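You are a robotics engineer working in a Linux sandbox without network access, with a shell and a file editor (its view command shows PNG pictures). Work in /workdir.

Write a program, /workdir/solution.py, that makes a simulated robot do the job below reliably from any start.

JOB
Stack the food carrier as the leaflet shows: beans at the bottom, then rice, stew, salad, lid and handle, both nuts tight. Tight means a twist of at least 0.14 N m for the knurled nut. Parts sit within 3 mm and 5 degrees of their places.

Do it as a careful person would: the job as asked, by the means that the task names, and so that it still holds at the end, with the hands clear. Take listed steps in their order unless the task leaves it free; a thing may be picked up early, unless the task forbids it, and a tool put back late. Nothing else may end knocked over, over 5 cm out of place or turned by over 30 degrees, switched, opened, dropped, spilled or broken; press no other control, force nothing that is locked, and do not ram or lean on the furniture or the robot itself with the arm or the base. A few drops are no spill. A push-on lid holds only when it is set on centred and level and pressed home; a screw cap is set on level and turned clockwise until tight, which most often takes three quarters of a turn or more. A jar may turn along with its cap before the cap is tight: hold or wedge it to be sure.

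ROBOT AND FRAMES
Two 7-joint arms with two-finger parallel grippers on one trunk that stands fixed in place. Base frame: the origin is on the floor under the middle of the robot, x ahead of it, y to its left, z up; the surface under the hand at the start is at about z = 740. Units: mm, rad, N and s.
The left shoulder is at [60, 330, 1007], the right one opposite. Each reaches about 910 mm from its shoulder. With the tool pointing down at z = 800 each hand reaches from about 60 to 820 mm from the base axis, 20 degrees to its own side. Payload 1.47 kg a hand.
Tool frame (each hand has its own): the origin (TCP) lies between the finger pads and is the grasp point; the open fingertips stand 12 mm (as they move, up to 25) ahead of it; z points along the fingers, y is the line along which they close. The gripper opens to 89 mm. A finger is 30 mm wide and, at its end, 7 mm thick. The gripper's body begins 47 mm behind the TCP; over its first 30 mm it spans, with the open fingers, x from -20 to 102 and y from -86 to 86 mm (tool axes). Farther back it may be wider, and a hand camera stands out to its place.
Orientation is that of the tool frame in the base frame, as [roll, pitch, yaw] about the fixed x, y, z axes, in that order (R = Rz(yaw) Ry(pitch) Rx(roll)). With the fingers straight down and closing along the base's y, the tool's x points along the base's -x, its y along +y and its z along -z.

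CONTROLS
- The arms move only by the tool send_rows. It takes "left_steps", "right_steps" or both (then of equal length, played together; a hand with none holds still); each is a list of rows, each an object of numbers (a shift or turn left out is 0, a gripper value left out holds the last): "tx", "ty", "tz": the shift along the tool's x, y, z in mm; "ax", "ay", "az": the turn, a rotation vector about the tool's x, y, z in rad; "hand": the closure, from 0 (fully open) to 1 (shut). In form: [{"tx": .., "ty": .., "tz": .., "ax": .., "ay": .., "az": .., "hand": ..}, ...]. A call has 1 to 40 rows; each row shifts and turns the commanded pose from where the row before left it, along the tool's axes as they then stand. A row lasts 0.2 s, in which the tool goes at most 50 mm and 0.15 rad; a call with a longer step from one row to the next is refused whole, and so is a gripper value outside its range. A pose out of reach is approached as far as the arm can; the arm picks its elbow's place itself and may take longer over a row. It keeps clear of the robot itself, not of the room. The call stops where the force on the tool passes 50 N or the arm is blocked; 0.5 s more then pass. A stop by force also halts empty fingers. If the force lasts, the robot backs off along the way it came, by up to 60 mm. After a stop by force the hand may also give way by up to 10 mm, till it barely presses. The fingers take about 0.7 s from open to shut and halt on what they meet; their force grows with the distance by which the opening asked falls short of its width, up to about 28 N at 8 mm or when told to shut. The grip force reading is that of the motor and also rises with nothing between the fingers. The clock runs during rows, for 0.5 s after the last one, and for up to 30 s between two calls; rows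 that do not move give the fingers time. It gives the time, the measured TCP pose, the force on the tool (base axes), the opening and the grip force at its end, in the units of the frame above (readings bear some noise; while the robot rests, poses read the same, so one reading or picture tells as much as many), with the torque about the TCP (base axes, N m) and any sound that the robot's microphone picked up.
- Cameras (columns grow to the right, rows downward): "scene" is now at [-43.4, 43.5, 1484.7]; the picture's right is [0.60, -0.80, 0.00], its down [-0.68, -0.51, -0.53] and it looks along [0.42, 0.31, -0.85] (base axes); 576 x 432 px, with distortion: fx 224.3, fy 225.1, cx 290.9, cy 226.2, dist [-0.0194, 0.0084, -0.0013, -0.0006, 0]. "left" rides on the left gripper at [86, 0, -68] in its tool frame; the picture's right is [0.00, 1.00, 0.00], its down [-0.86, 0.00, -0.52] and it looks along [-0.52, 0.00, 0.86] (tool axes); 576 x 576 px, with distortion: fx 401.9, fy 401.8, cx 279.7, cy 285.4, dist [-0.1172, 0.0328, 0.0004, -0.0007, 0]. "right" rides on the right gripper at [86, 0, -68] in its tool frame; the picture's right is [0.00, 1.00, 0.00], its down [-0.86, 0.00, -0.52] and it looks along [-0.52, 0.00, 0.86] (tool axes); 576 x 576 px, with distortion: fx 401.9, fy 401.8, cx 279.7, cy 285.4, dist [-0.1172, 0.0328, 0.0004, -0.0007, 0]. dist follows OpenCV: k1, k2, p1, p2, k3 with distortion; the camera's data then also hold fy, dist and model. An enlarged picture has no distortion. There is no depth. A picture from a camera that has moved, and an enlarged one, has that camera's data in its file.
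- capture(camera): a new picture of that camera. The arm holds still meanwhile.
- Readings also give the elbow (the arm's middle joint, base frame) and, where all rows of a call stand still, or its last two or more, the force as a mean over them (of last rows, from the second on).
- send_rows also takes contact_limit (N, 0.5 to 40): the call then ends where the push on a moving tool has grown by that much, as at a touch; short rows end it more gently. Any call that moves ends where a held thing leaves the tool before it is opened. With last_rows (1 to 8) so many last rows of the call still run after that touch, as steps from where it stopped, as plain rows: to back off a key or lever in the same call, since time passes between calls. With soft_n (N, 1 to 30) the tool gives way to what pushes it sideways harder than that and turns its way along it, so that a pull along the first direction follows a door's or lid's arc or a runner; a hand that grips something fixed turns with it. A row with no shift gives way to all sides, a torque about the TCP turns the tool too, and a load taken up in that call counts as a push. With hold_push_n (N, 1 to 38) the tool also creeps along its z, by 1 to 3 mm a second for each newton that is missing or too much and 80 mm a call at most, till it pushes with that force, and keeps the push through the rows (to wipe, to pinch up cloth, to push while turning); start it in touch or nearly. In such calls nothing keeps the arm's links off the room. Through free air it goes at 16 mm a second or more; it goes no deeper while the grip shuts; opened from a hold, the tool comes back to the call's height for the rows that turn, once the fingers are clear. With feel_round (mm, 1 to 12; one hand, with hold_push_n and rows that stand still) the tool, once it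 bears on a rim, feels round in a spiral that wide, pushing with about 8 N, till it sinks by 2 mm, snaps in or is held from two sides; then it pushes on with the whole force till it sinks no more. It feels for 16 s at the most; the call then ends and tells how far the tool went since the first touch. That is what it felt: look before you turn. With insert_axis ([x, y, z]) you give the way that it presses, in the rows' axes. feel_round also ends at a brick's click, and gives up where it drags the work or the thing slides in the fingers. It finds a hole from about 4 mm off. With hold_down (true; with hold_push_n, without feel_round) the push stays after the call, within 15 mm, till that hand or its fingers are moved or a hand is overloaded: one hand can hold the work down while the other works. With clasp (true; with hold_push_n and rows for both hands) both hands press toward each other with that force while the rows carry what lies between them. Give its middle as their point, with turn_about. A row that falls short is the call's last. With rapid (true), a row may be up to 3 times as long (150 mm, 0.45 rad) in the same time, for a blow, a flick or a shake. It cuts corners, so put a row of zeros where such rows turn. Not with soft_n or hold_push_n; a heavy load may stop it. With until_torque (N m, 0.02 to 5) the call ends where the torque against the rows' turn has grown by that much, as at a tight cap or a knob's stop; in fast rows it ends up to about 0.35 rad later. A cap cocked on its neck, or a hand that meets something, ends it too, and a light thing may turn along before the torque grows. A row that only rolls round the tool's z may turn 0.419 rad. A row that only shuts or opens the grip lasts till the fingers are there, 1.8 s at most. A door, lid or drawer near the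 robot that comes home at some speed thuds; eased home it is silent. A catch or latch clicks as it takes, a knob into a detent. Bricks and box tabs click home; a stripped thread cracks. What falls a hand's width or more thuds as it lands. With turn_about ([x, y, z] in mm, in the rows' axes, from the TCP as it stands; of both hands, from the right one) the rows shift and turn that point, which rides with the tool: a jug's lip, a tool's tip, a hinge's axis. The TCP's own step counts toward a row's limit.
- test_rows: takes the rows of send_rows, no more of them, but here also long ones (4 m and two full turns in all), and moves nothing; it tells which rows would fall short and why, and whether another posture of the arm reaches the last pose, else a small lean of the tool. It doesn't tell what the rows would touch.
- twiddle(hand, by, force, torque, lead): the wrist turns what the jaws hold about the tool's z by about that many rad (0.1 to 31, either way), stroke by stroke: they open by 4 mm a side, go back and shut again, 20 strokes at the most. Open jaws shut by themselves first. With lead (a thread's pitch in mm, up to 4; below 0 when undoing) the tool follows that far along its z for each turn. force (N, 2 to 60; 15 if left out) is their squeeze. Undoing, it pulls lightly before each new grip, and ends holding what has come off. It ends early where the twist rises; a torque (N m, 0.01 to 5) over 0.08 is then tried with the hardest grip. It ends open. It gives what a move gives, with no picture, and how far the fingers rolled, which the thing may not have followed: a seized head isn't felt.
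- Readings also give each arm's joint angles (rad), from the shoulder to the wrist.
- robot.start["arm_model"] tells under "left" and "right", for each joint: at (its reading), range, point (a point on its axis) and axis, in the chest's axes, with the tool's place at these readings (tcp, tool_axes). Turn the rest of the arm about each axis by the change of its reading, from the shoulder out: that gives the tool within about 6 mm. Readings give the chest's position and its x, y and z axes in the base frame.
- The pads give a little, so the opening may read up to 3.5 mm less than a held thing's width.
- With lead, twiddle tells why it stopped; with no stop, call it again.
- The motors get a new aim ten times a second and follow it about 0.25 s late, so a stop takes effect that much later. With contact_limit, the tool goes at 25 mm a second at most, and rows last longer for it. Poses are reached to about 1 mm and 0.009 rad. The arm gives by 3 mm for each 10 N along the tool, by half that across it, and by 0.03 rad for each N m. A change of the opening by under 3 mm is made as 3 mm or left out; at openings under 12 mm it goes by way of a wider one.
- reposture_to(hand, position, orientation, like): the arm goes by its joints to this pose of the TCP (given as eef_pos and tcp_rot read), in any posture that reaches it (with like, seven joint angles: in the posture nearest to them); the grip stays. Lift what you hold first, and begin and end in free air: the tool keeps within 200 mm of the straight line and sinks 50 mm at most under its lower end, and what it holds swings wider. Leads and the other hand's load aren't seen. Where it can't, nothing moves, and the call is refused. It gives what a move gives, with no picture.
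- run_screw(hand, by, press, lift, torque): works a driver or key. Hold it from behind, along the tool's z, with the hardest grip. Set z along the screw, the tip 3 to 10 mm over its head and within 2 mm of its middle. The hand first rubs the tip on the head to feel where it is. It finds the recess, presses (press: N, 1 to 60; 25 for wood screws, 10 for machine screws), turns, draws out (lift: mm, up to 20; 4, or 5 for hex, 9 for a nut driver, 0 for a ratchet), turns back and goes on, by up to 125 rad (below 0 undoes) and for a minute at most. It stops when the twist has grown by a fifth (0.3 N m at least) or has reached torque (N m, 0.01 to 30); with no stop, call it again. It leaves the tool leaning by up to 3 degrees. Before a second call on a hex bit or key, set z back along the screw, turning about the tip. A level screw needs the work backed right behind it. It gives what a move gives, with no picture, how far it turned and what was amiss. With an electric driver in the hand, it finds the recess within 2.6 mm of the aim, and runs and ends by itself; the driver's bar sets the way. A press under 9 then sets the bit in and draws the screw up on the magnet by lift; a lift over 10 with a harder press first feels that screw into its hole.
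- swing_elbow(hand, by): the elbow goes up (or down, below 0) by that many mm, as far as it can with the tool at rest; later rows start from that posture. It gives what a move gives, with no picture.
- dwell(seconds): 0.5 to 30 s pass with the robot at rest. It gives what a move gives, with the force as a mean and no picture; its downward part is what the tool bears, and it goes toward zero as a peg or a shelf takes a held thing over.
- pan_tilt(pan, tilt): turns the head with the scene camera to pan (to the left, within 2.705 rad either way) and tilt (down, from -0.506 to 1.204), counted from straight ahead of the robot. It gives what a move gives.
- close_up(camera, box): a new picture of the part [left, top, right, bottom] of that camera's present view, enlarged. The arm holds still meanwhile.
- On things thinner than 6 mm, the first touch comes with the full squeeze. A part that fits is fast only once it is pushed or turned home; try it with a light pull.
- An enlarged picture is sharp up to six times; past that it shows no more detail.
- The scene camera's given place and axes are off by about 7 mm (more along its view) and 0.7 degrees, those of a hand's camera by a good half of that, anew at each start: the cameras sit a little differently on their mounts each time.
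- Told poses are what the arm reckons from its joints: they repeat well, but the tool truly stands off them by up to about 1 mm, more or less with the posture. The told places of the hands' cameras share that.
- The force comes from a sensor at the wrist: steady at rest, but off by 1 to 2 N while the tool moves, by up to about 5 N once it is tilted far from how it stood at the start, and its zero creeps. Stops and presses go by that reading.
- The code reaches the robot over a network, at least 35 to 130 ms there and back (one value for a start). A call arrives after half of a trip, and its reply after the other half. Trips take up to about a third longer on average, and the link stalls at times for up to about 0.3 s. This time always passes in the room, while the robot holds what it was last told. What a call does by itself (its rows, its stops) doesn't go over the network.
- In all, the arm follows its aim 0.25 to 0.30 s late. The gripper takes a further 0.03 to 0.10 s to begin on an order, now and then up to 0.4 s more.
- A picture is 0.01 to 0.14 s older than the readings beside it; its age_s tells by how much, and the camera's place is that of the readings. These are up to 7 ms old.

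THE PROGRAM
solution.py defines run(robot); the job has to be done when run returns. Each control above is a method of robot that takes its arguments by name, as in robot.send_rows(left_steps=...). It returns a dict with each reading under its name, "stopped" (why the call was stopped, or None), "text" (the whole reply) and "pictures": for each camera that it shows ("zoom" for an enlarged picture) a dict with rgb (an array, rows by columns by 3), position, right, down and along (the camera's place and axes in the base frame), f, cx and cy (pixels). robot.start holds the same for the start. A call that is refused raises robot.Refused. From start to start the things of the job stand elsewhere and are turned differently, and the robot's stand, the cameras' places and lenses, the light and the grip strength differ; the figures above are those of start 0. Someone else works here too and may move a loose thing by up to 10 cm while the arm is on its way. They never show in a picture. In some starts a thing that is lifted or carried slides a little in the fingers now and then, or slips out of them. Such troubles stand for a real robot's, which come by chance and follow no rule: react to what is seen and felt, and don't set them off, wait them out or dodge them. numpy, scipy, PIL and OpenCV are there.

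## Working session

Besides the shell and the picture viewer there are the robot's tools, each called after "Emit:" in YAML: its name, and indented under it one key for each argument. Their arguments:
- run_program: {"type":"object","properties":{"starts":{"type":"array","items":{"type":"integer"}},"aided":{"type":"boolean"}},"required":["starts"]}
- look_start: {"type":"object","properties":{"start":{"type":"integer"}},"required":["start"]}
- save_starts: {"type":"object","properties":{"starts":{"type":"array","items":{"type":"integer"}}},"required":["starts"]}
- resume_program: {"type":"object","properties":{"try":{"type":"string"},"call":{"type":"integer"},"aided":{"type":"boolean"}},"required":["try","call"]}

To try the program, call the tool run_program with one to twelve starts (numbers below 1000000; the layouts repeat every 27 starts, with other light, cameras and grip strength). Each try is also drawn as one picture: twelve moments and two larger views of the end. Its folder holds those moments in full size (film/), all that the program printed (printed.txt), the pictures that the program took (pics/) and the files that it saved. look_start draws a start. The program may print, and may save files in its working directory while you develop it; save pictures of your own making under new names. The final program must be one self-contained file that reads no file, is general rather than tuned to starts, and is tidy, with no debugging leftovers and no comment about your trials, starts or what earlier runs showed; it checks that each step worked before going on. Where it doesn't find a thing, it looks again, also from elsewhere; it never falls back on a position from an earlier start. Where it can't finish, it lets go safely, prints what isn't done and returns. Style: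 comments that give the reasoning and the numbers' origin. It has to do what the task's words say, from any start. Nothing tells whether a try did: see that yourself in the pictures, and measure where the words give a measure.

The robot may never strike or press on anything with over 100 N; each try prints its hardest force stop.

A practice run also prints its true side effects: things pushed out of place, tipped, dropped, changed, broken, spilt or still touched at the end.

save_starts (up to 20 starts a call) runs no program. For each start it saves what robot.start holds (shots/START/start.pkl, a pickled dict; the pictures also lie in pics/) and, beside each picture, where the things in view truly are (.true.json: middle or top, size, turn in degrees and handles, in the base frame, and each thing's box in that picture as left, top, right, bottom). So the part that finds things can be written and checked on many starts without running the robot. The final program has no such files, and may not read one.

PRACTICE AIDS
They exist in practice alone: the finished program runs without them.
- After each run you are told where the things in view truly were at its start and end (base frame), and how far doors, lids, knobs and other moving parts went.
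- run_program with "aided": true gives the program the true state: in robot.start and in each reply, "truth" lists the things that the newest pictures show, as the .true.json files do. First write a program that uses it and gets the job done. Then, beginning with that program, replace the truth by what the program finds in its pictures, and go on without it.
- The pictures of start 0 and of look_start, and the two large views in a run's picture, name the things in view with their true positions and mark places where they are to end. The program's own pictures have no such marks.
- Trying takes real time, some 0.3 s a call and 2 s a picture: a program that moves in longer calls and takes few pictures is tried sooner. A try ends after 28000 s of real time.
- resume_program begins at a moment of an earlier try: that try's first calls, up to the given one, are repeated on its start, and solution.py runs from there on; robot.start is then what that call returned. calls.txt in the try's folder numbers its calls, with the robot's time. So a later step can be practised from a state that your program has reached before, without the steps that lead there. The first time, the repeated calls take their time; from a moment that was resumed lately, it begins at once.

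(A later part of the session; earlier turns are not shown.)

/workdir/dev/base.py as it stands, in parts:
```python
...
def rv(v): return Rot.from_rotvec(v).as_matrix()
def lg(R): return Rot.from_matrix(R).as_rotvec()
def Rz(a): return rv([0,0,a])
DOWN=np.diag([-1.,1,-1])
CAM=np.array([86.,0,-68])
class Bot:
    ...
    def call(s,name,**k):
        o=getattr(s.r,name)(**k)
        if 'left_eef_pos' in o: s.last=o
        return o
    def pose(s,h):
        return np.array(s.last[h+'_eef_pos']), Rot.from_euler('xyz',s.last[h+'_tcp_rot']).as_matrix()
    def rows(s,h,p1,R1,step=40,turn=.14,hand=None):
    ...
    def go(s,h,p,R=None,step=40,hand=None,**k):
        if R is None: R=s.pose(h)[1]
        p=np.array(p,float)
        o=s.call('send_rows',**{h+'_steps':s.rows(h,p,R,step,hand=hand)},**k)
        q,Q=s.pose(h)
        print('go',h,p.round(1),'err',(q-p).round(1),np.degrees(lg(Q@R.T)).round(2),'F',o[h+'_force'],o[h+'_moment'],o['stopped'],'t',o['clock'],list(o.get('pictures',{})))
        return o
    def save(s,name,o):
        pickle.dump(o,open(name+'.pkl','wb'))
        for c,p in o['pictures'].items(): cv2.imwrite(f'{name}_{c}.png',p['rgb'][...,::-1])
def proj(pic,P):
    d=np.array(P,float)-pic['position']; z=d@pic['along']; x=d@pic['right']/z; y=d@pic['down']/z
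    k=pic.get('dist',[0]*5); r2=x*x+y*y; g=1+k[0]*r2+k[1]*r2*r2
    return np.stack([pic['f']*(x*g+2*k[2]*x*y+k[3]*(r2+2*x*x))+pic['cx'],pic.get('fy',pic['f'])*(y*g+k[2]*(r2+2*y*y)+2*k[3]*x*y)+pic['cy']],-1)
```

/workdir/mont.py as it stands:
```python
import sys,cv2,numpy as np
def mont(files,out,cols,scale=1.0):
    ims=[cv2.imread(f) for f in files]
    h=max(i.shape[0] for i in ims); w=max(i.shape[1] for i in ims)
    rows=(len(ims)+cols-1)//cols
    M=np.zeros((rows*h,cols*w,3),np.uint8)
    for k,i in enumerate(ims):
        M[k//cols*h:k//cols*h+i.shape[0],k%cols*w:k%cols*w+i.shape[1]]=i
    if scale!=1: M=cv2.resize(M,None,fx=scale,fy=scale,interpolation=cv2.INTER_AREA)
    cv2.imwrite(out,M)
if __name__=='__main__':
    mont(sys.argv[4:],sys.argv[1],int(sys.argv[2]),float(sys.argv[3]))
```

```bash
cd /workdir; cat >> dev/base.py <<'E'
def camtool(b,h,pic):
    p,R=b.pose(h); C=R.T@np.array([pic['right'],pic['down'],pic['along']]).T
    return (R.T@(pic['position']-p)).round(2), np.degrees(lg(C@np.array([[0,-.856,-.517],[1,0,0],[0,-.517,.856]]).T)).round(2)
def shot(b,name,h='left',at=None,size=96):
    if at is None: o=b.call('capture',camera=h)
    else:
        c=b.call('capture',camera=h)['pictures'][h]; u,v=proj(c,at)
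        u=float(np.clip(u,size/2,576-size/2)); v=float(np.clip(v,size/2,576-size/2))
        o=b.call('close_up',camera=h,box=[u-size/2,v-size/2,u+size/2,v+size/2])
        o['full']=c
    o['reading']={k:v for k,v in b.last.items() if k not in('pictures','text')}
    b.save(name,o); pic=list(o['pictures'].values())[0]
    print('shot',name,*camtool(b,h,pic))
    return o
E
cat > dev/e2.py <<'E'
def run(robot):
    b=Bot(robot); np.set_printoptions(suppress=True,precision=2)
    def rd(t): print(t,b.last['left_eef_pos'],b.last['left_tcp_rot'],b.last['left_force'],b.last['left_moment'],b.last['left_grip_width'],b.last['left_finger_force'],b.last['clock'])
    b.go('right',[400,-250,1100],DOWN)
    b.go('left',[400,711,1000],DOWN); rd('a')
    for i in range(2): b.call('dwell',seconds=1); rd('dwell')
    for i in range(2): b.call('send_rows',left_steps=[{'tx':0}]); rd('zero')
    for i in range(4): b.call('send_rows',left_steps=[{'tx':0.3}]); rd('0.3')
    for i in range(2): b.call('send_rows',left_steps=[{'tx':-2}]); rd('-2')
    for i in range(2): b.call('send_rows',left_steps=[{'az':.003}]); rd('az')
    print(b.call('test_rows',left_steps=[{'tx':-400,'az':-3.0}])['text'])
    print(b.call('test_rows',left_steps=[{'az':2.0}])['text'])
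    P=np.array([430,711,786.])
    k=0
    for yaw in (0,60,120,180):
        R=Rz(np.radians(yaw))@DOWN
        b.go('left',P-R@np.array([-10,0,110]),R); shot(b,f'pan{k}'); k+=1
        R=R@rv([0,.4,0]); A=R@np.array([-.517,0,.856])
        b.go('left',P-A*230-R@CAM,R); shot(b,f'pan{k}'); k+=1
    ear=P+73*np.array([np.cos(np.radians(123)),np.sin(np.radians(123)),0])
    shot(b,'ear',at=ear,size=110)
    # lid
    L=np.array([618,933,750.]); az=np.arctan2(603,558)
    R=Rz(az+np.pi)@DOWN@rv([0,.55,0]); A=R@np.array([-.517,0,.856])
    b.go('left',L-A*200-R@CAM-[60,60,0],R); shot(b,'lid0'); shot(b,'lid0z',at=L,size=300)
    R=Rz(az+np.pi)@DOWN@rv([0,1.3,0]); A=R@np.array([-.517,0,.856])
    b.go('left',L-A*230-R@CAM,R); shot(b,'lid1',at=L,size=250)
    R=Rz(np.radians(180))@DOWN
    b.go('left',[400,711,1050],R)
    b.go('left',[400,600,1050],Rz(np.radians(90))@DOWN)
    b.go('left',[400,483,1050],DOWN)
    F=np.array([589,483,945.]); e=73*np.array([np.cos(np.radians(-84)),np.sin(np.radians(-84)),0])
    R=DOWN@rv([0,-.8,0]); A=R@np.array([-.517,0,.856])
    b.go('left',F+e-A*170-R@CAM,R); shot(b,'tip0',at=F+e-[0,0,8])
    b.go('left',F+e+[-20,0,50],DOWN); shot(b,'tip1',at=F+e)
    b.go('left',F+[0,0,50],DOWN); shot(b,'frame0')
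    b.go('left',F+[50,0,50],DOWN); shot(b,'frame1')
    for hand in (.5,.75,1.,0):
        b.call('send_rows',left_steps=[{'hand':hand}]); rd('hand'); shot(b,f'fing{int(hand*100)}')
    N=np.array([562,344,756.])
    b.go('left',[520,300,1000],DOWN)
    b.go('left',[520,300,800],DOWN); shot(b,'nut0',at=N)
    b.go('left',[400,300,1000],DOWN)
    H=np.array([459,466,760.])
    R=DOWN@rv([0,-.5,0]); A=R@np.array([-.517,0,.856])
    b.go('left',H-A*220-R@CAM,R); shot(b,'handle0',at=H,size=340)
    b.go('left',[400,466,1000],DOWN)
E
cat dev/base.py dev/e2.py > solution.py
```

```text
(no output)
```

Emit:
run_program:
  starts: [1]

```text
start 1: the program ran to its end; ended at 59 s after 71 calls; force stops 0; side effects: none; picture: runs/005_start1/film.png
truly, at the start (base frame, mm): carrier frame middle [589.0, 483.0, 843.0], turned -84.0 degrees; black bean pan middle [451.0, 183.0, 763.0], turned -79.0 degrees; white rice pan middle [614.0, 708.0, 763.0], turned -92.0 degrees; red stew pan middle [430.0, 711.0, 763.0], turned 123.0 degrees; green salad pan middle [634.0, 28.0, 763.0], turned 85.0 degrees; carrier lid middle [618.0, 933.0, 751.0], turned 154.0 degrees; carrying handle middle [459.0, 466.0, 764.0], turned -108.0 degrees; knurled nut middle [562.0, 344.0, 748.0], turned 22.0 degrees; knurled nut middle [630.0, 208.0, 748.0], turned 104.0 degrees
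truly, at the end (base frame, mm): carrier frame middle [589.0, 483.0, 843.0], turned -84.0 degrees; black bean pan middle [451.0, 183.0, 763.0], turned -79.0 degrees; white rice pan middle [614.0, 708.0, 763.0], turned -92.0 degrees; red stew pan middle [430.0, 711.0, 763.0], turned 123.0 degrees; green salad pan middle [634.0, 28.0, 763.0], turned 85.0 degrees; carrier lid middle [618.0, 933.0, 751.0], turned 154.0 degrees; carrying handle middle [459.0, 466.0, 764.0], turned -108.0 degrees; knurled nut middle [562.0, 344.0, 748.0], turned 22.0 degrees; knurled nut middle [630.0, 208.0, 748.0], turned 104.0 degrees; food carrier leaflet middle [807.0, 488.0, 873.0], turned -88.0 degrees
129.42] F [0.2, -0.3, 0.2] [0.04, 0.03, -0.01] None t 31.6 []
shot lid1 [ 86.74   0.14 -67.83] [-0.03 -0.04  0.09]
go left [ 400.  711. 1050.] err [  36.3    7.1 -141.3] [-14.37  -8.19 -96.79] F [0.4, -0.2, 0.3] [0.03, 0.06, -0.02] None t 32.7 []
go left [ 400.  600. 1050.] err [ 0.5 -0.7  1.3] [ 0.11 -0.09 -0.3 ] F [0.3, 0.2, 0.0] [-0.03, 0.04, 0.01] None t 34.6 []
go left [ 400.  483. 1050.] err [ 0.6  0.7 -0.5] [-0.21  0.11 -0.09] F [0.7, -0.1, -0.4] [0.0, 0.08, -0.01] None t 37.7 []
go left [539.7 410.4 997.7] err [-0.4 -0.3  0.6] [-0.22  0.11  0.09] F [0.7, -0.3, 0.2] [0.03, 0.06, 0.02] None t 39.6 []
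shot tip0 [ 87.26   0.53 -67.43] [-0.   -0.04  0.11]
go left [576.6 410.4 995. ] err [0.5 0.5 0.4] [0.43 0.06 0.09] F [0.0, -0.1, 0.2] [0.0, 0.0, 0.0] None t 41.7 []
shot tip1 [ 86.77  -0.15 -67.92] [ 0.08 -0.01  0.01]
go left [589. 483. 995.] err [-0.4 -0.9 -0.3] [-0.15 -0.11 -0.09] F [0.1, -0.7, -0.3] [0.07, 0.0, 0.0] None t 43.0 []
shot frame0 [ 87.17   0.59 -67.58] [-0.03 -0.05 -0.05]
go left [639. 483. 995.] err [0.1 1.1 0.2] [-0.15 -0.11  0.02] F [0.3, 0.0, 0.0] [-0.01, 0.04, 0.0] None t 44.1 []
shot frame1 [ 86.56  -0.14 -67.67] [-0.08 -0.03  0.01]
hand [639.0, 484.1, 995.2] [-3.141, 0.004, 3.142] [0.0, 0.2, 0.1] [-0.03, 0.0, 0.01] 44.4 0.1 45.5
shot fing50 [ 86.33  -0.3  -67.75] [-0.    0.03  0.04]
hand [639.0, 484.1, 995.2] [-3.141, 0.004, 3.142] [0.0, 0.1, 0.1] [-0.03, 0.0, 0.01] 22.3 0.0 46.7
shot fing75 [ 86.33  -0.3  -67.75] [0.   0.03 0.04]
hand [639.0, 484.1, 995.2] [-3.141, 0.004, 3.142] [0.1, 0.1, 0.1] [-0.02, 0.01, 0.0] 0.0 21.4 47.9
shot fing100 [ 86.33  -0.3  -67.75] [-0.    0.03  0.04]
hand [639.0, 484.1, 995.2] [-3.141, 0.004, 3.142] [0.0, 0.1, 0.0] [-0.02, 0.0, 0.01] 88.8 0.0 49.5
shot fing0 [ 86.33  -0.3  -67.75] [0.   0.03 0.04]
go left [ 520.  300. 1000.] err [ 0.  -0.4  0.5] [ 0.26 -0.11  0.09] F [-0.3, 0.0, 0.1] [0.01, -0.04, 0.0] None t 51.5 []
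go left [520. 300. 800.] err [-1.  -0.7 -0.2] [-0.32  0.17 -0.03] F [0.3, 0.2, 0.2] [-0.03, 0.04, 0.0] None t 53.3 []
shot nut0 [ 86.7   -0.43 -67.64] [ 0.   -0.03 -0.05]
go left [ 400.  300. 1000.] err [ 1.2 -0.4  0.2] [-0.09  0.11 -0.03] F [0.2, 0.1, -0.1] [-0.02, 0.03, 0.0] None t 55.4 []
go left [377.  466.  852.3] err [-0.4  0.   0.6] [-0.08  0.23  0.05] F [0.1, 0.2, 0.0] [-0.02, 0.01, -0.01] None t 57.2 []
shot handle0 [ 86.72  -0.04 -67.73] [-0.1   0.02  0.07]
go left [ 400.  466. 1000.] err [-0.8 -0.3  0.1] [ 0.26 -0.29  0.21] F [0.4, -0.1, 0.1] [0.0, 0.06, 0.0] None t 58.9 []
```

```bash
cd /workdir/runs/005_start1; head -48 printed.txt | cut -c1-250; python3 ../../mont.py ../../pics/m.png 4 0.75 pan1_left.png pan6_left.png ear_zoom.png lid0_left.png tip0_zoom.png tip1_zoom.png frame0_left.png frame1_left.png fing75_left.png fing100_left.png nut0_zoom.png handle0_zoom.png
```

```text
go right [ 400. -250. 1100.] err [0.7 0.4 0. ] [-0.03  0.   -0.03] F [-0.3, 0.2, -0.6] [-0.03, -0.04, 0.0] None t 2.8 []
go left [ 400.  711. 1000.] err [ 0.6  0.3 -0.2] [-0.02  0.11 -0.02] F [0.0, -0.1, 0.4] [0.0, 0.0, 0.0] None t 4.7 []
a [400.6, 711.3, 999.8] [3.142, -0.002, -3.142] [0.0, -0.1, 0.4] [0.0, 0.0, 0.0] 88.8 0.2 4.7
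dwell [400.1, 711.1, 999.6] [3.142, 0.0, -3.142] [0.1, 0.0, 0.0] [0.0, 0.03, 0.0] 88.8 0.1 6.3
dwell [400.1, 711.1, 999.6] [3.142, 0.0, -3.142] [0.2, 0.0, 0.0] [0.0, 0.04, 0.0] 88.8 0.1 7.9
zero [400.1, 711.1, 999.6] [3.142, 0.0, -3.142] [0.0, 0.2, 0.1] [-0.03, 0.01, 0.0] 88.8 0.0 8.7
zero [400.1, 711.1, 999.6] [3.142, 0.0, -3.142] [0.1, 0.0, 0.0] [0.0, 0.01, 0.0] 88.8 0.0 9.6
0.3 [400.1, 711.1, 999.6] [3.142, 0.0, -3.142] [0.2, 0.0, -0.2] [-0.01, 0.03, 0.0] 88.8 0.1 10.4
0.3 [400.1, 711.1, 999.6] [3.142, 0.0, -3.142] [0.2, -0.1, -0.1] [0.01, 0.03, -0.01] 88.8 0.0 11.2
0.3 [399.2, 710.8, 999.8] [3.142, 0.0, -3.142] [-0.1, 0.1, -0.1] [-0.02, -0.01, 0.0] 88.8 0.1 12.1
0.3 [399.3, 710.8, 999.8] [3.142, 0.0, -3.142] [0.1, -0.2, 0.0] [0.02, 0.01, 0.0] 88.8 0.1 12.9
-2 [400.7, 710.7, 999.7] [3.142, 0.0, -3.142] [0.2, -0.2, 0.0] [0.03, 0.03, -0.01] 88.8 0.1 13.8
-2 [402.7, 711.3, 999.6] [3.142, 0.0, -3.142] [0.0, 0.0, 0.1] [-0.01, 0.0, 0.0] 88.8 0.1 14.6
az [402.5, 711.3, 999.7] [3.142, 0.0, -3.142] [0.1, -0.1, 0.2] [0.02, 0.02, 0.0] 88.8 0.1 15.5
az [402.5, 711.3, 999.7] [-3.141, 0.0, 3.133] [0.1, 0.0, 0.0] [0.0, 0.03, -0.01] 88.8 0.1 16.3
left hand would fall short: row 1 (row 1: joint 7 at its end (1 is at the shoulder); short by 251.0 mm and 1.885 rad; no clear posture reaches the last pose from here)
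every row is in reach
go left [420. 711. 896.] err [ 0.3 -0.6  1. ] [ 0.09 -0.11 -0.03] F [0.5, 0.0, 0.2] [0.0, 0.06, 0.0] None t 17.8 []
shot pan0 [ 86.57  -0.24 -67.17] [-0.02  0.07 -0.01]
go left [449.9 711.  917.5] err [-0.4  0.7 -1.3] [-0.08 -0.    0.13] F [0.4, 0.4, 0.3] [-0.05, 0.06, 0.02] None t 19.2 []
shot pan1 [ 86.09  -0.52 -68.04] [-0.04  0.01  0.15]
go left [425.  702.3 896. ] err [ 0.6 -0.3  0.9] [-0.1  -0.18  0.02] F [0.1, -0.5, -0.2] [0.09, 0.03, 0.0] None t 21.6 []
shot pan2 [ 86.64  -0.35 -67.9 ] [-0.1   0.01  0.14]
go left [439.9 728.2 917.5] err [ 0.1  0.4 -0.6] [ 0.33  0.46 -0.04] F [0.1, 0.0, -0.1] [-0.01, 0.03, 0.0] None t 23.1 []
shot pan3 [ 87.19  -0.15 -67.76] [-0.06  0.08  0.08]
go left [435.  702.3 896. ] err [ 1.2 15.7 12.7] [-14.89   0.08 -37.17] F [0.4, -0.1, 0.3] [0.04, 0.05, -0.01] None t 25.6 []
shot pan4 [ 86.61   0.05 -67.77] [-0.04 -0.03  0.09]
go left [420.1 728.2 917.5] err [ 16.2 -10.1  -8.9] [  8.     4.6  -37.89] F [0.4, -0.2, 0.2] [0.03, 0.05, -0.01] None t 27.3 []
shot pan5 [ 86.77   0.14 -67.93] [-0.04 -0.04  0.08]
go left [440. 711. 896.] err [-3.7  7.1 12.6] [-14.37  -8.19 -96.79] F [0.5, -0.2, 0.2] [0.03, 0.07, -0.02] None t 28.3 []
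shot pan6 [ 86.77   0.14 -67.93] [-0.04 -0.04  0.08]
go left [410.1 711.  917.5] err [26.2  7.1 -8.8] [  5.14   8.87 -97.74] F [0.1, -0.2, 0.3] [0.03, 0.02, -0.01] None t 29.2 []
shot pan7 [ 86.74   0.14 -67.83] [-0.03 -0.04  0.09]
shot ear [ 86.74   0.14 -67.83] [-0.03 -0.05  0.09]
go left [531.4 844.3 847.1] err [ -95.1 -126.2   61.5] [   6.24   22.23 -143.98] F [0.3, -0.4, 0.1] [0.05, 0.05, -0.02] None t 30.5 []
shot lid0 [ 86.77   0.14 -67.93] [-0.03 -0.04  0.09]
shot lid0z [ 86.77   0.14 -67.93] [-0.03 -0.05  0.08]
go left [539.6 848.3 816.2] err [-103.3 -130.2   92.5] [  30.27   72.2  -129.42] F [0.2, -0.3, 0.2] [0.04, 0.03, -0.01] None t 31.6 []
shot lid1 [ 86.74   0.14 -67.83] [-0.03 -0.04  0.09]
go left [ 400.  711. 1050.] err [  36.3    7.1 -141.3] [-14.37  -8.19 -96.79] F [0.4, -0.2, 0.3] [0.03, 0.06, -0.02] None t 32.7 []
go left [ 400.  600. 1050.] err [ 0.5 -0.7  1.3] [ 0.11 -0.09 -0.3 ] F [0.3, 0.2, 0.0] [-0.03, 0.04, 0.01] None t 34.6 []
go left [ 400.  483. 1050.] err [ 0.6  0.7 -0.5] [-0.21  0.11 -0.09] F [0.7, -0.1, -0.4] [0.0, 0.08, -0.01] None t 37.7 []
go left [539.7 410.4 997.7] err [-0.4 -0.3  0.6] [-0.22  0.11  0.09] F [0.7, -0.3, 0.2] [0.03, 0.06, 0.02] None t 39.6 []
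shot tip0 [ 87.26   0.53 -67.43] [-0.   -0.04  0.11]
go left [576.6 410.4 995. ] err [0.5 0.5 0.4] [0.43 0.06 0.09] F [0.0, -0.1, 0.2] [0.0, 0.0, 0.0] None t 41.7 []
shot tip1 [ 86.77  -0.15 -67.92] [ 0.08 -0.01  0.01]
go left [589. 483. 995.] err [-0.4 -0.9 -0.3] [-0.15 -0.11 -0.09] F [0.1, -0.7, -0.3] [0.07, 0.0, 0.0] None t 43.0 []
shot frame0 [ 87.17   0.59 -67.58] [-0.03 -0.05 -0.05]
```

View /workdir/pics/m.png

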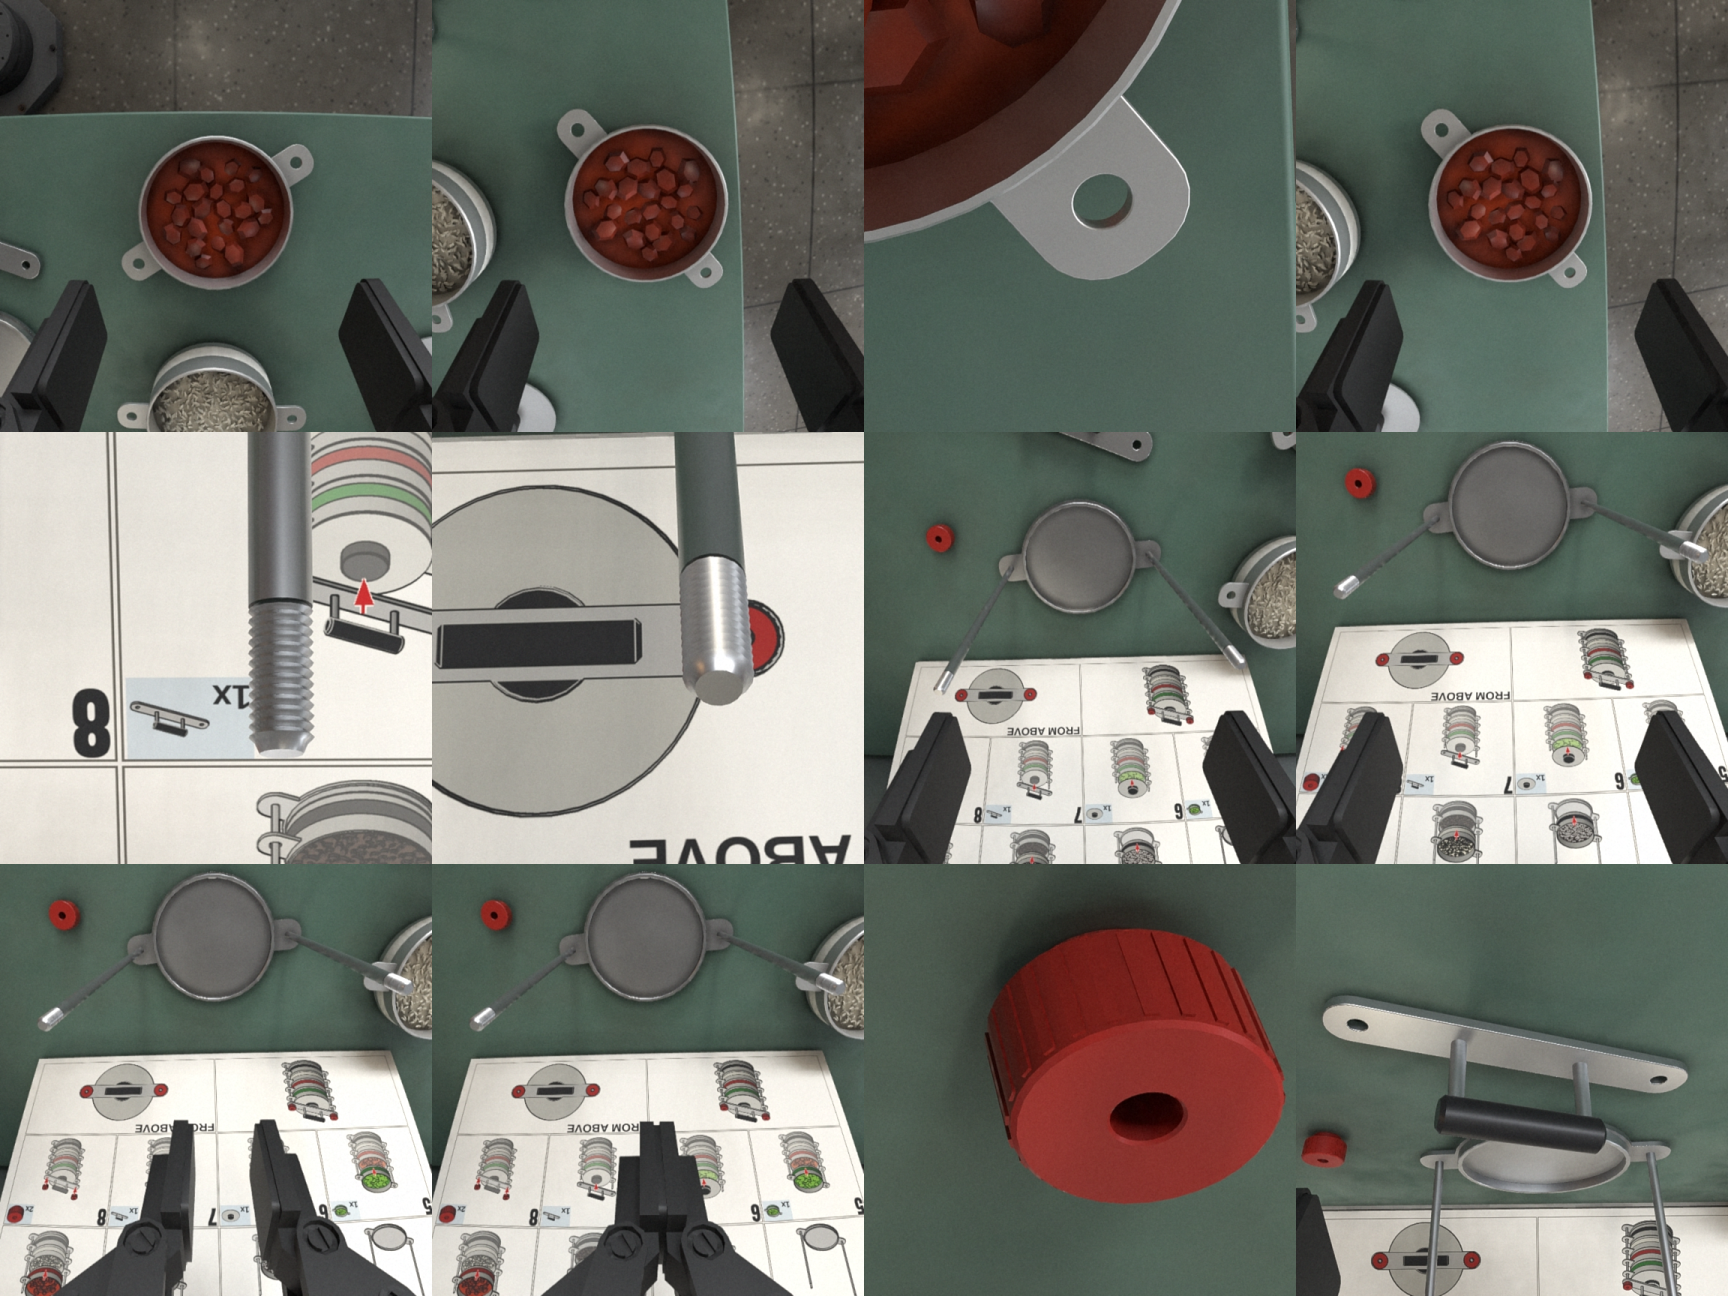

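```bash
cd /workdir; cat >> dev/base.py <<'E'
class Bot2(Bot):
    def __init__(s,robot):
        Bot.__init__(s,robot); s.cmd={h:Bot.pose(s,h) for h in('left','right')}
    def meas(s,h='left'): return Bot.pose(s,h)
    def pose(s,h): return s.cmd[h]
    def go(s,h,p,R=None,step=40,hand=None,still=0,**k):
        if R is None: R=s.pose(h)[1]
        p=np.array(p,float)
        o=s.call('send_rows',**{h+'_steps':s.rows(h,p,R,step,hand=hand)+[{'tx':0}]*still},**k)
        q,Q=s.meas(h)
        s.cmd[h]=(p,R) if not o['stopped'] and np.linalg.norm(q-p)<5 else (q,Q)
        print('go',p.round(1),'err',(q-p).round(1),np.degrees(lg(Q@R.T)).round(1),'F',o[h+'_force'],o[h+'_moment'],'w',o[h+'_grip_width'],o[h+'_finger_force'],o['stopped'],'t',o['clock'])
        return o
    def grip(s,v,h='left'):
        o=s.call('send_rows',**{h+'_steps':[{'hand':v}]})
        print('grip',v,o[h+'_grip_width'],o[h+'_finger_force'],o[h+'_force'],o[h+'_moment'])
    def weigh(s,h='left'):
        o=s.call('dwell',seconds=1); print('weigh',o[h+'_eef_pos'],o[h+'_force'],o[h+'_moment'],o[h+'_grip_width'])
def tr(o,name): return [t for t in o['truth'] if name in t['name']]
def uv(a): return np.array([np.cos(a),np.sin(a),0])
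def showtruth(b,*names):
    o=b.r.capture(camera='left')
    for t in o['truth']:
        if any(n in t['name'] for n in names): print('   T',t['name'],t['centre'],t['yaw'],t['tilt'],t['foot_top_z'])
E
cat > dev/e3.py <<'E'
def run(robot):
    b=Bot2(robot); np.set_printoptions(suppress=True,precision=2); d=np.radians
    b.go('right',[300,-300,1100],DOWN)
    F=np.array([589,483,945.5]); fy=d(96)
    b.go('left',[400,600,1050],DOWN)
    for nm,P,py,top in (('bean',[451,183,786.],d(101),789),('rice',[614,708,786.],d(88),830),('stew',[430,711,786.],d(123),871),('salad',[634,28,786.],d(85),912)):
        P=np.array(P); a=py+d(72); R=Rz(a+np.pi/2)@DOWN
        G=P+56*uv(a)+[0,0,8]
        p,_=b.pose('left'); b.go('left',[G[0],G[1],1030],R,hand=.7)
        b.go('left',G+[0,0,40]); shot(b,nm+'0')
        b.go('left',G,contact_limit=4); b.weigh(); shot(b,nm+'1')
        b.grip(1); shot(b,nm+'2')
        b.go('left',G+[0,0,30],step=10); b.weigh(); shot(b,nm+'3'); showtruth(b,nm)
        b.go('left',[G[0],G[1],1030])
        a=fy+d(72); R=Rz(a+np.pi/2)@DOWN; G=F+56*uv(a)+[0,0,8]
        b.go('left',[G[0],G[1],1030],R); shot(b,nm+'4')
        b.go('left',G+[0,0,8]); b.weigh(); shot(b,nm+'5'); showtruth(b,nm,'frame')
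        o=b.go('left',G+[0,0,-10],step=3,contact_limit=4); b.weigh(); shot(b,nm+'6'); showtruth(b,nm,'frame')
        if o['stopped']: return
        o=b.go('left',[G[0],G[1],top+8-10],step=5,contact_limit=6); b.weigh(); shot(b,nm+'7'); showtruth(b,nm,'frame')
        b.grip(.75); showtruth(b,nm,'frame')
        b.go('left',[G[0],G[1],1030])
E
cat dev/base.py dev/e3.py > solution.py
```

```text
(no output)
```

Emit:
run_program:
  starts: [1]
  aided: true

```text
start 1: the program ran to its end; ended at 30 s after 25 calls; force stops 0; side effects: lc bean is still touched; picture: runs/006_start1/film.png
truly, at the start (base frame, mm): carrier frame middle [589.0, 483.0, 843.0], turned -84.0 degrees; black bean pan middle [451.0, 183.0, 763.0], turned -79.0 degrees; white rice pan middle [614.0, 708.0, 763.0], turned -92.0 degrees; red stew pan middle [430.0, 711.0, 763.0], turned 123.0 degrees; green salad pan middle [634.0, 28.0, 763.0], turned 85.0 degrees; carrier lid middle [618.0, 933.0, 751.0], turned 154.0 degrees; carrying handle middle [459.0, 466.0, 764.0], turned -108.0 degrees; knurled nut middle [562.0, 344.0, 748.0], turned 22.0 degrees; knurled nut middle [630.0, 208.0, 748.0], turned 104.0 degrees
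truly, at the end (base frame, mm): carrier frame middle [589.0, 483.0, 843.0], turned -83.0 degrees; black bean pan middle [589.0, 485.0, 916.0], turned -83.0 degrees; white rice pan middle [614.0, 708.0, 763.0], turned -92.0 degrees; red stew pan middle [430.0, 711.0, 763.0], turned 123.0 degrees; green salad pan middle [634.0, 28.0, 763.0], turned 85.0 degrees; carrier lid middle [618.0, 933.0, 751.0], turned 154.0 degrees; carrying handle middle [459.0, 466.0, 764.0], turned -108.0 degrees; knurled nut middle [562.0, 344.0, 748.0], turned 22.0 degrees; knurled nut middle [630.0, 208.0, 748.0], turned 104.0 degrees; food carrier leaflet middle [807.0, 488.0, 873.0], turned -88.0 degrees
go [ 300. -300. 1100.] err [ 0.4 -0.7  0.1] [ 0.1 -0.  -0. ] F [0.2, 0.0, -0.2] [0.01, 0.03, 0.0] w 88.8 0.0 None t 2.6
go [ 400.  600. 1050.] err [ 0.5  0.2 -0.6] [-0.   0.1  0.1] F [0.0, 0.2, 0.1] [-0.05, 0.0, 0.0] w 88.8 0.2 None t 4.6
go [ 395.4  189.8 1030. ] err [-0.   0.6  0.5] [ 0.2  0.1 -0.2] F [0.0, 0.2, 0.2] [-0.03, 0.02, -0.01] w 26.8 0.2 None t 7.9
go [395.4 189.8 834. ] err [0.1 0.9 0. ] [0.3 0.3 0. ] F [0.1, -0.3, 0.0] [0.04, 0.02, 0.0] w 26.8 0.1 None t 9.5
shot bean0 [ 87.12  -0.03 -68.3 ] [0.23 0.16 0.08]
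go [395.4 189.8 794. ] err [0.7 0.8 0.4] [0.2 0.1 0. ] F [0.2, 0.0, 0.1] [-0.01, 0.04, 0.0] w 26.8 0.1 None t 11.9
weigh [396.2, 190.5, 794.7] [0.2, -0.1, 0.1] [0.01, 0.03, 0.0] 26.8
shot bean1 [ 87.12   0.77 -68.7 ] [0.09 0.16 0.08]
grip 1 4.8 26.5 [0.0, -0.3, 0.1] [-0.03, 0.0, 0.0]
shot bean2 [ 87.21   0.66 -68.6 ] [0.05 0.15 0.04]
go [395.4 189.8 824. ] err [0.1 1.2 0.4] [ 0.   0.1 -0.1] F [-0.1, 0.0, -3.4] [0.02, 0.19, -0.01] w 4.8 26.6 None t 16.5
weigh [395.3, 190.9, 824.3] [0.2, -0.1, -3.5] [0.04, 0.23, 0.0] 4.8
shot bean3 [ 87.44   0.13 -68.1 ] [0.11 0.01 0.11]
   T black bean pan [450.0, 185.0, 792.0] -78.0 1 [767.0, 816.0]
go [ 395.4  189.8 1030. ] err [-0.   1.  -0.1] [ 0.   0.1 -0.1] F [0.3, -0.2, -3.5] [0.05, 0.24, 0.0] w 4.8 27.0 None t 20.4
go [ 534.2  494.6 1030. ] err [-0.1  1.3  0. ] [0.2 0.2 0. ] F [0.2, -0.2, -3.5] [0.06, 0.22, 0.01] w 4.8 26.6 None t 23.1
shot bean4 [ 87.37   0.01 -68.3 ] [0.22 0.06 0.06]
go [534.2 494.6 961.5] err [0.2 0.9 0.3] [ 0.1  0.1 -0.1] F [0.2, -0.1, -3.2] [0.05, 0.22, 0.01] w 4.8 26.8 None t 24.3
weigh [534.2, 495.6, 961.6] [0.7, -0.4, -3.3] [0.05, 0.22, -0.04] 4.8
shot bean5 [ 87.26   0.44 -67.9 ] [0.2  0.05 0.14]
   T carrier frame [589.0, 483.0, 843.0] -84.0 0 [740.0, 946.0]
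   T black bean pan [589.0, 484.0, 929.0] -83.0 1 [904.0, 953.0]
go [534.2 494.6 943.5] err [-0.   1.1  4.1] [ 0.  0. -0.] F [0.1, -0.1, -3.4] [0.05, 0.21, -0.01] w 4.8 27.1 stopped in row 6 (left hand): the force on the tool changed by as much as was asked; the commanded pose now lies on the row's line, as far along as the tool got t 28.2
weigh [534.4, 495.6, 948.4] [0.1, -0.1, -3.4] [0.04, 0.22, -0.01] 4.8
shot bean6 [ 86.3   -0.01 -68.6 ] [-0.1   0.09  0.09]
   T carrier frame [589.0, 483.0, 843.0] -83.0 0 [740.0, 945.0]
   T black bean pan [589.0, 485.0, 916.0] -83.0 3 [888.0, 944.0]
```

```bash
cd /workdir/runs/006_start1; python3 ../../mont.py ../../pics/m.png 3 0.9 bean0_left.png bean2_left.png bean3_left.png bean4_left.png bean5_left.png bean6_left.png; ls film; python3 -c "
import cv2;print(cv2.imread('film.png').shape)"
```

```text
00_0s.png
01_0s.png
02_8s.png
03_8s.png
04_13s.png
05_13s.png
06_20s.png
07_20s.png
08_26s.png
09_26s.png
10_30s.png
11_30s.png
(1000, 1280, 3)
```

View /workdir/pics/m.png

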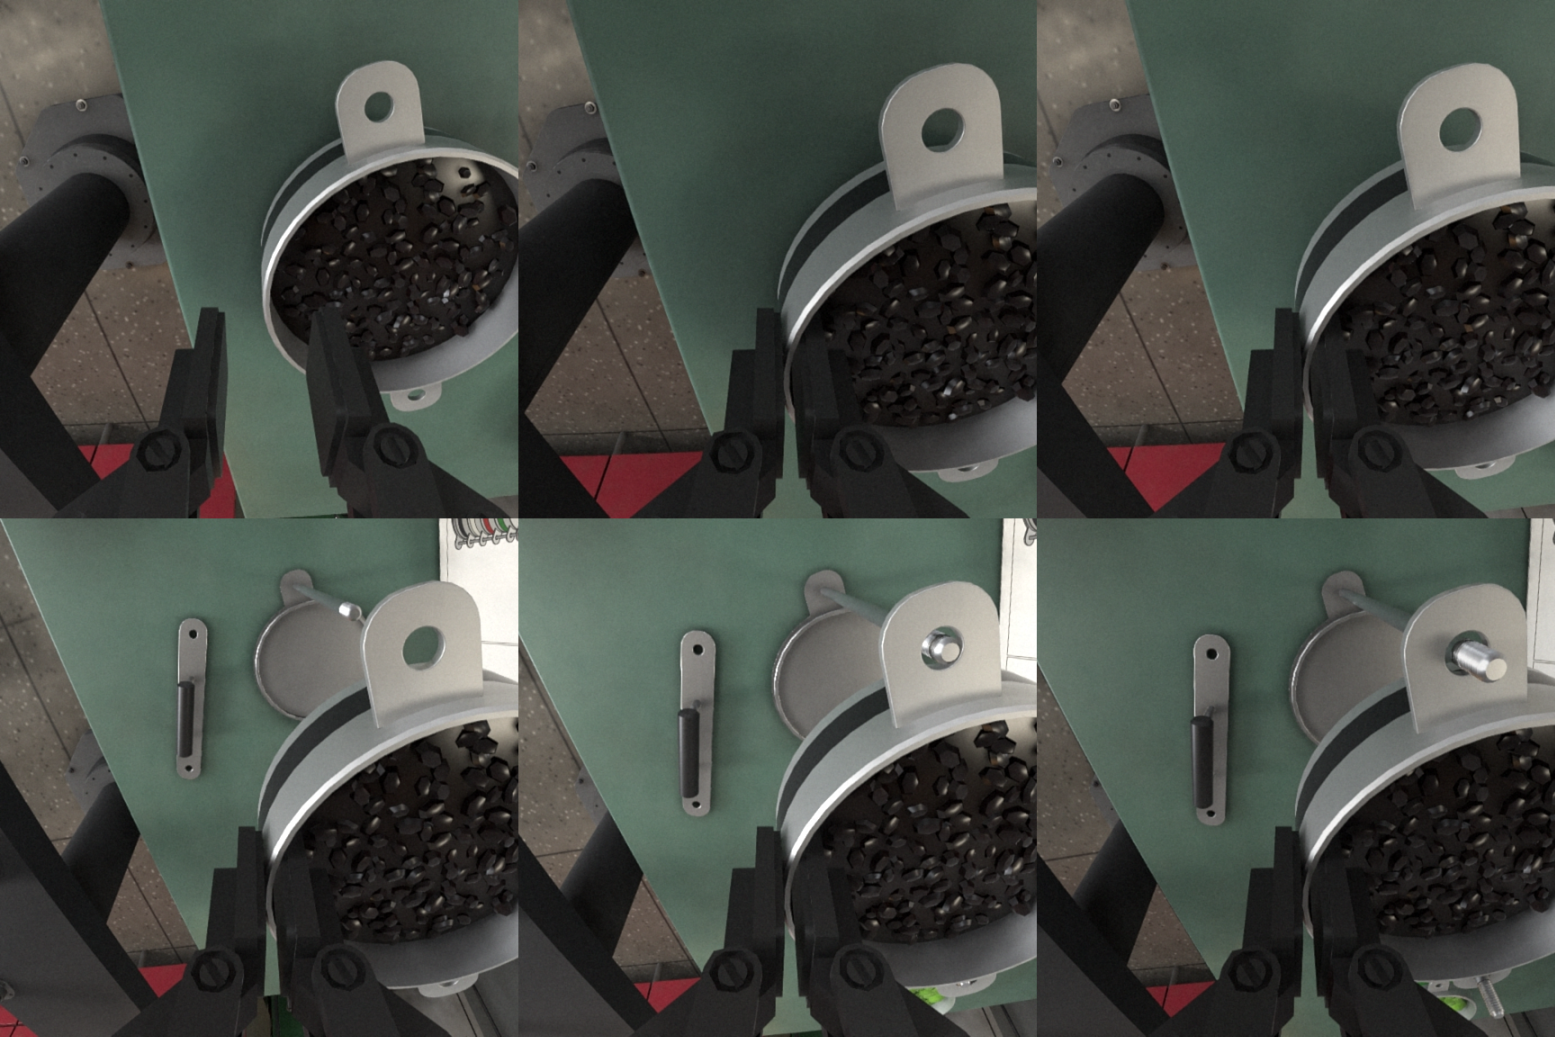

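View /workdir/runs/006_start1/film.png

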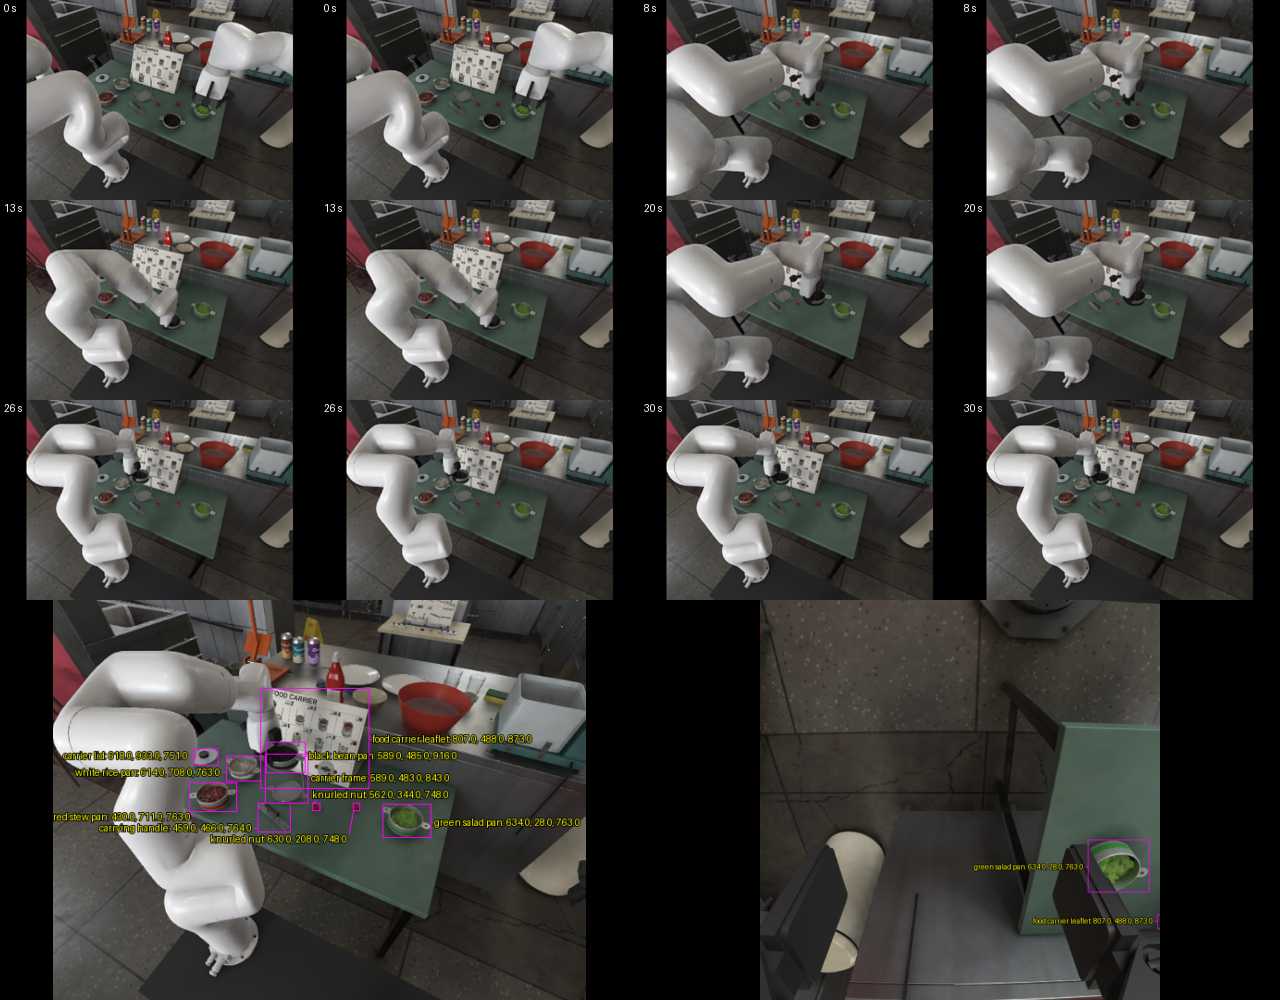

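```bash
cd /workdir; cat > dev/e4.py <<'E'
def get(b,name):
    o=b.r.capture(camera='left'); t=tr(o,name)
    for x in t: print('   T',x['name'],x['centre'],x['yaw'],x['tilt'],x['foot_top_z'])
    return t
def run(robot):
    b=Bot2(robot); np.set_printoptions(suppress=True,precision=2); d=np.radians
    b.go('right',[300,-300,1100],DOWN)
    F=np.array([589,483,945.5]); fy=d(96)
    b.go('left',[400,600,1050],DOWN)
    b.go('left',[400,590,800],DOWN)
    for hand in (0,.3,.5,.7,1):
        b.go('left',[400,590,775],hand=hand,still=3); b.go('left',[400,590,740],step=1,contact_limit=3); b.weigh()
    b.go('left',[400,600,1050],DOWN)
    for nm,P,py,top in (('bean',[451,183,786.],d(101),789),('rice',[614,708,786.],d(88),830),('stew',[430,711,786.],d(123),871),('salad',[634,28,786.],d(85),912)):
        P=np.array(P); a=py+d(72); R=Rz(a+np.pi/2)@DOWN
        G=P+56*uv(a)+[0,0,6]
        p,_=b.pose('left'); b.go('left',[G[0],G[1],1030],R,hand=.7)
        b.go('left',G+[0,0,40]); shot(b,nm+'0')
        b.go('left',G,contact_limit=4)
        b.grip(1)
        b.go('left',G+[0,0,30],step=10); b.weigh(); shot(b,nm+'3')
        b.go('left',[G[0],G[1],1030])
        a=fy+d(72); R=Rz(a+np.pi/2)@DOWN; G=F+56*uv(a)+[0,0,6]
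        b.go('left',[G[0],G[1],1030],R); shot(b,nm+'4')
        b.go('left',G+[0,0,8]); t=get(b,nm)[0]; f=get(b,'frame')[0]
        dy=(f['yaw']-t['yaw']+90)%180-90; c=np.array(t['centre']); G=np.array([*f['centre'][:2],0])+Rz(d(dy*.7))@(G-[*c[:2],0]); R=Rz(d(dy*.7))@R
        b.go('left',G+[0,0,6],R); shot(b,nm+'5')
        o=b.go('left',G+[0,0,-15],step=3,contact_limit=8); b.weigh(); shot(b,nm+'6'); get(b,nm)
        if o['stopped']: return
        o=b.go('left',[G[0],G[1],top+6-10],step=5,contact_limit=8); b.weigh(); shot(b,nm+'7'); get(b,nm)
        b.grip(.8); get(b,nm); get(b,'frame')
        b.go('left',[G[0],G[1],1030])
    L=np.array([618,933,763.]); az=np.arctan2(603,558)
    b.go('left',[450,650,1030],Rz(az-np.pi)@DOWN,hand=.35)
    R=Rz(az-np.pi)@DOWN@rv([0,.55,0])
    b.go('left',L-R@[0,0,130],R); shot(b,'lid0'); shot(b,'lid0z',at=L,size=300)
    b.go('left',L-R@[0,0,50]+[0,0,14],R); shot(b,'lid1')
    b.go('left',L+[0,0,14],R,contact_limit=3); shot(b,'lid2'); b.grip(1)
    b.go('left',L+[0,0,44]-20*uv(az)); b.weigh(); shot(b,'lid3'); get(b,'lid')
    b.go('left',L+[0,0,240]-150*uv(az))
    R=Rz(d(6)-np.pi)@DOWN@rv([0,.55,0])
    b.go('left',F+[0,0,60],R); t=get(b,'lid')[0]; shot(b,'lid4')
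    G=F+[0,0,60]+np.array([589,483,0])-[*t['centre'][:2],0]
    b.go('left',G-[0,0,80],step=5,contact_limit=5); b.weigh(); shot(b,'lid5'); b.grip(.35); get(b,'lid'); b.go('left',G)
    H=np.array([459,466,788.]); R=Rz(d(72-180))@DOWN
    b.go('left',H+[0,0,240],R,hand=.6)
    b.go('left',H+[0,0,60]); shot(b,'han0')
    b.go('left',H+[0,0,-2],contact_limit=4); shot(b,'han1'); b.grip(1); b.go('left',H+[0,0,40]); b.weigh(); shot(b,'han2')
    b.go('left',H+[0,0,240]); R=Rz(d(96-180))@DOWN
    b.go('left',F+[0,0,80],R); shot(b,'han3'); G=F+[0,0,51]
    b.go('left',G); t=get(b,'handle')[0]; f=get(b,'frame')[0]; shot(b,'han4')
    G=G+np.array([*f['centre'][:2],0])-[*t['centre'][:2],0]; b.go('left',G)
    b.go('left',G-[0,0,30],step=2,contact_limit=6); b.weigh(); shot(b,'han5'); get(b,'handle'); b.grip(.6); get(b,'handle'); b.go('left',G+[0,0,50]); shot(b,'han6')
E
cat dev/base.py dev/e4.py > solution.py
```

```text
(no output)
```

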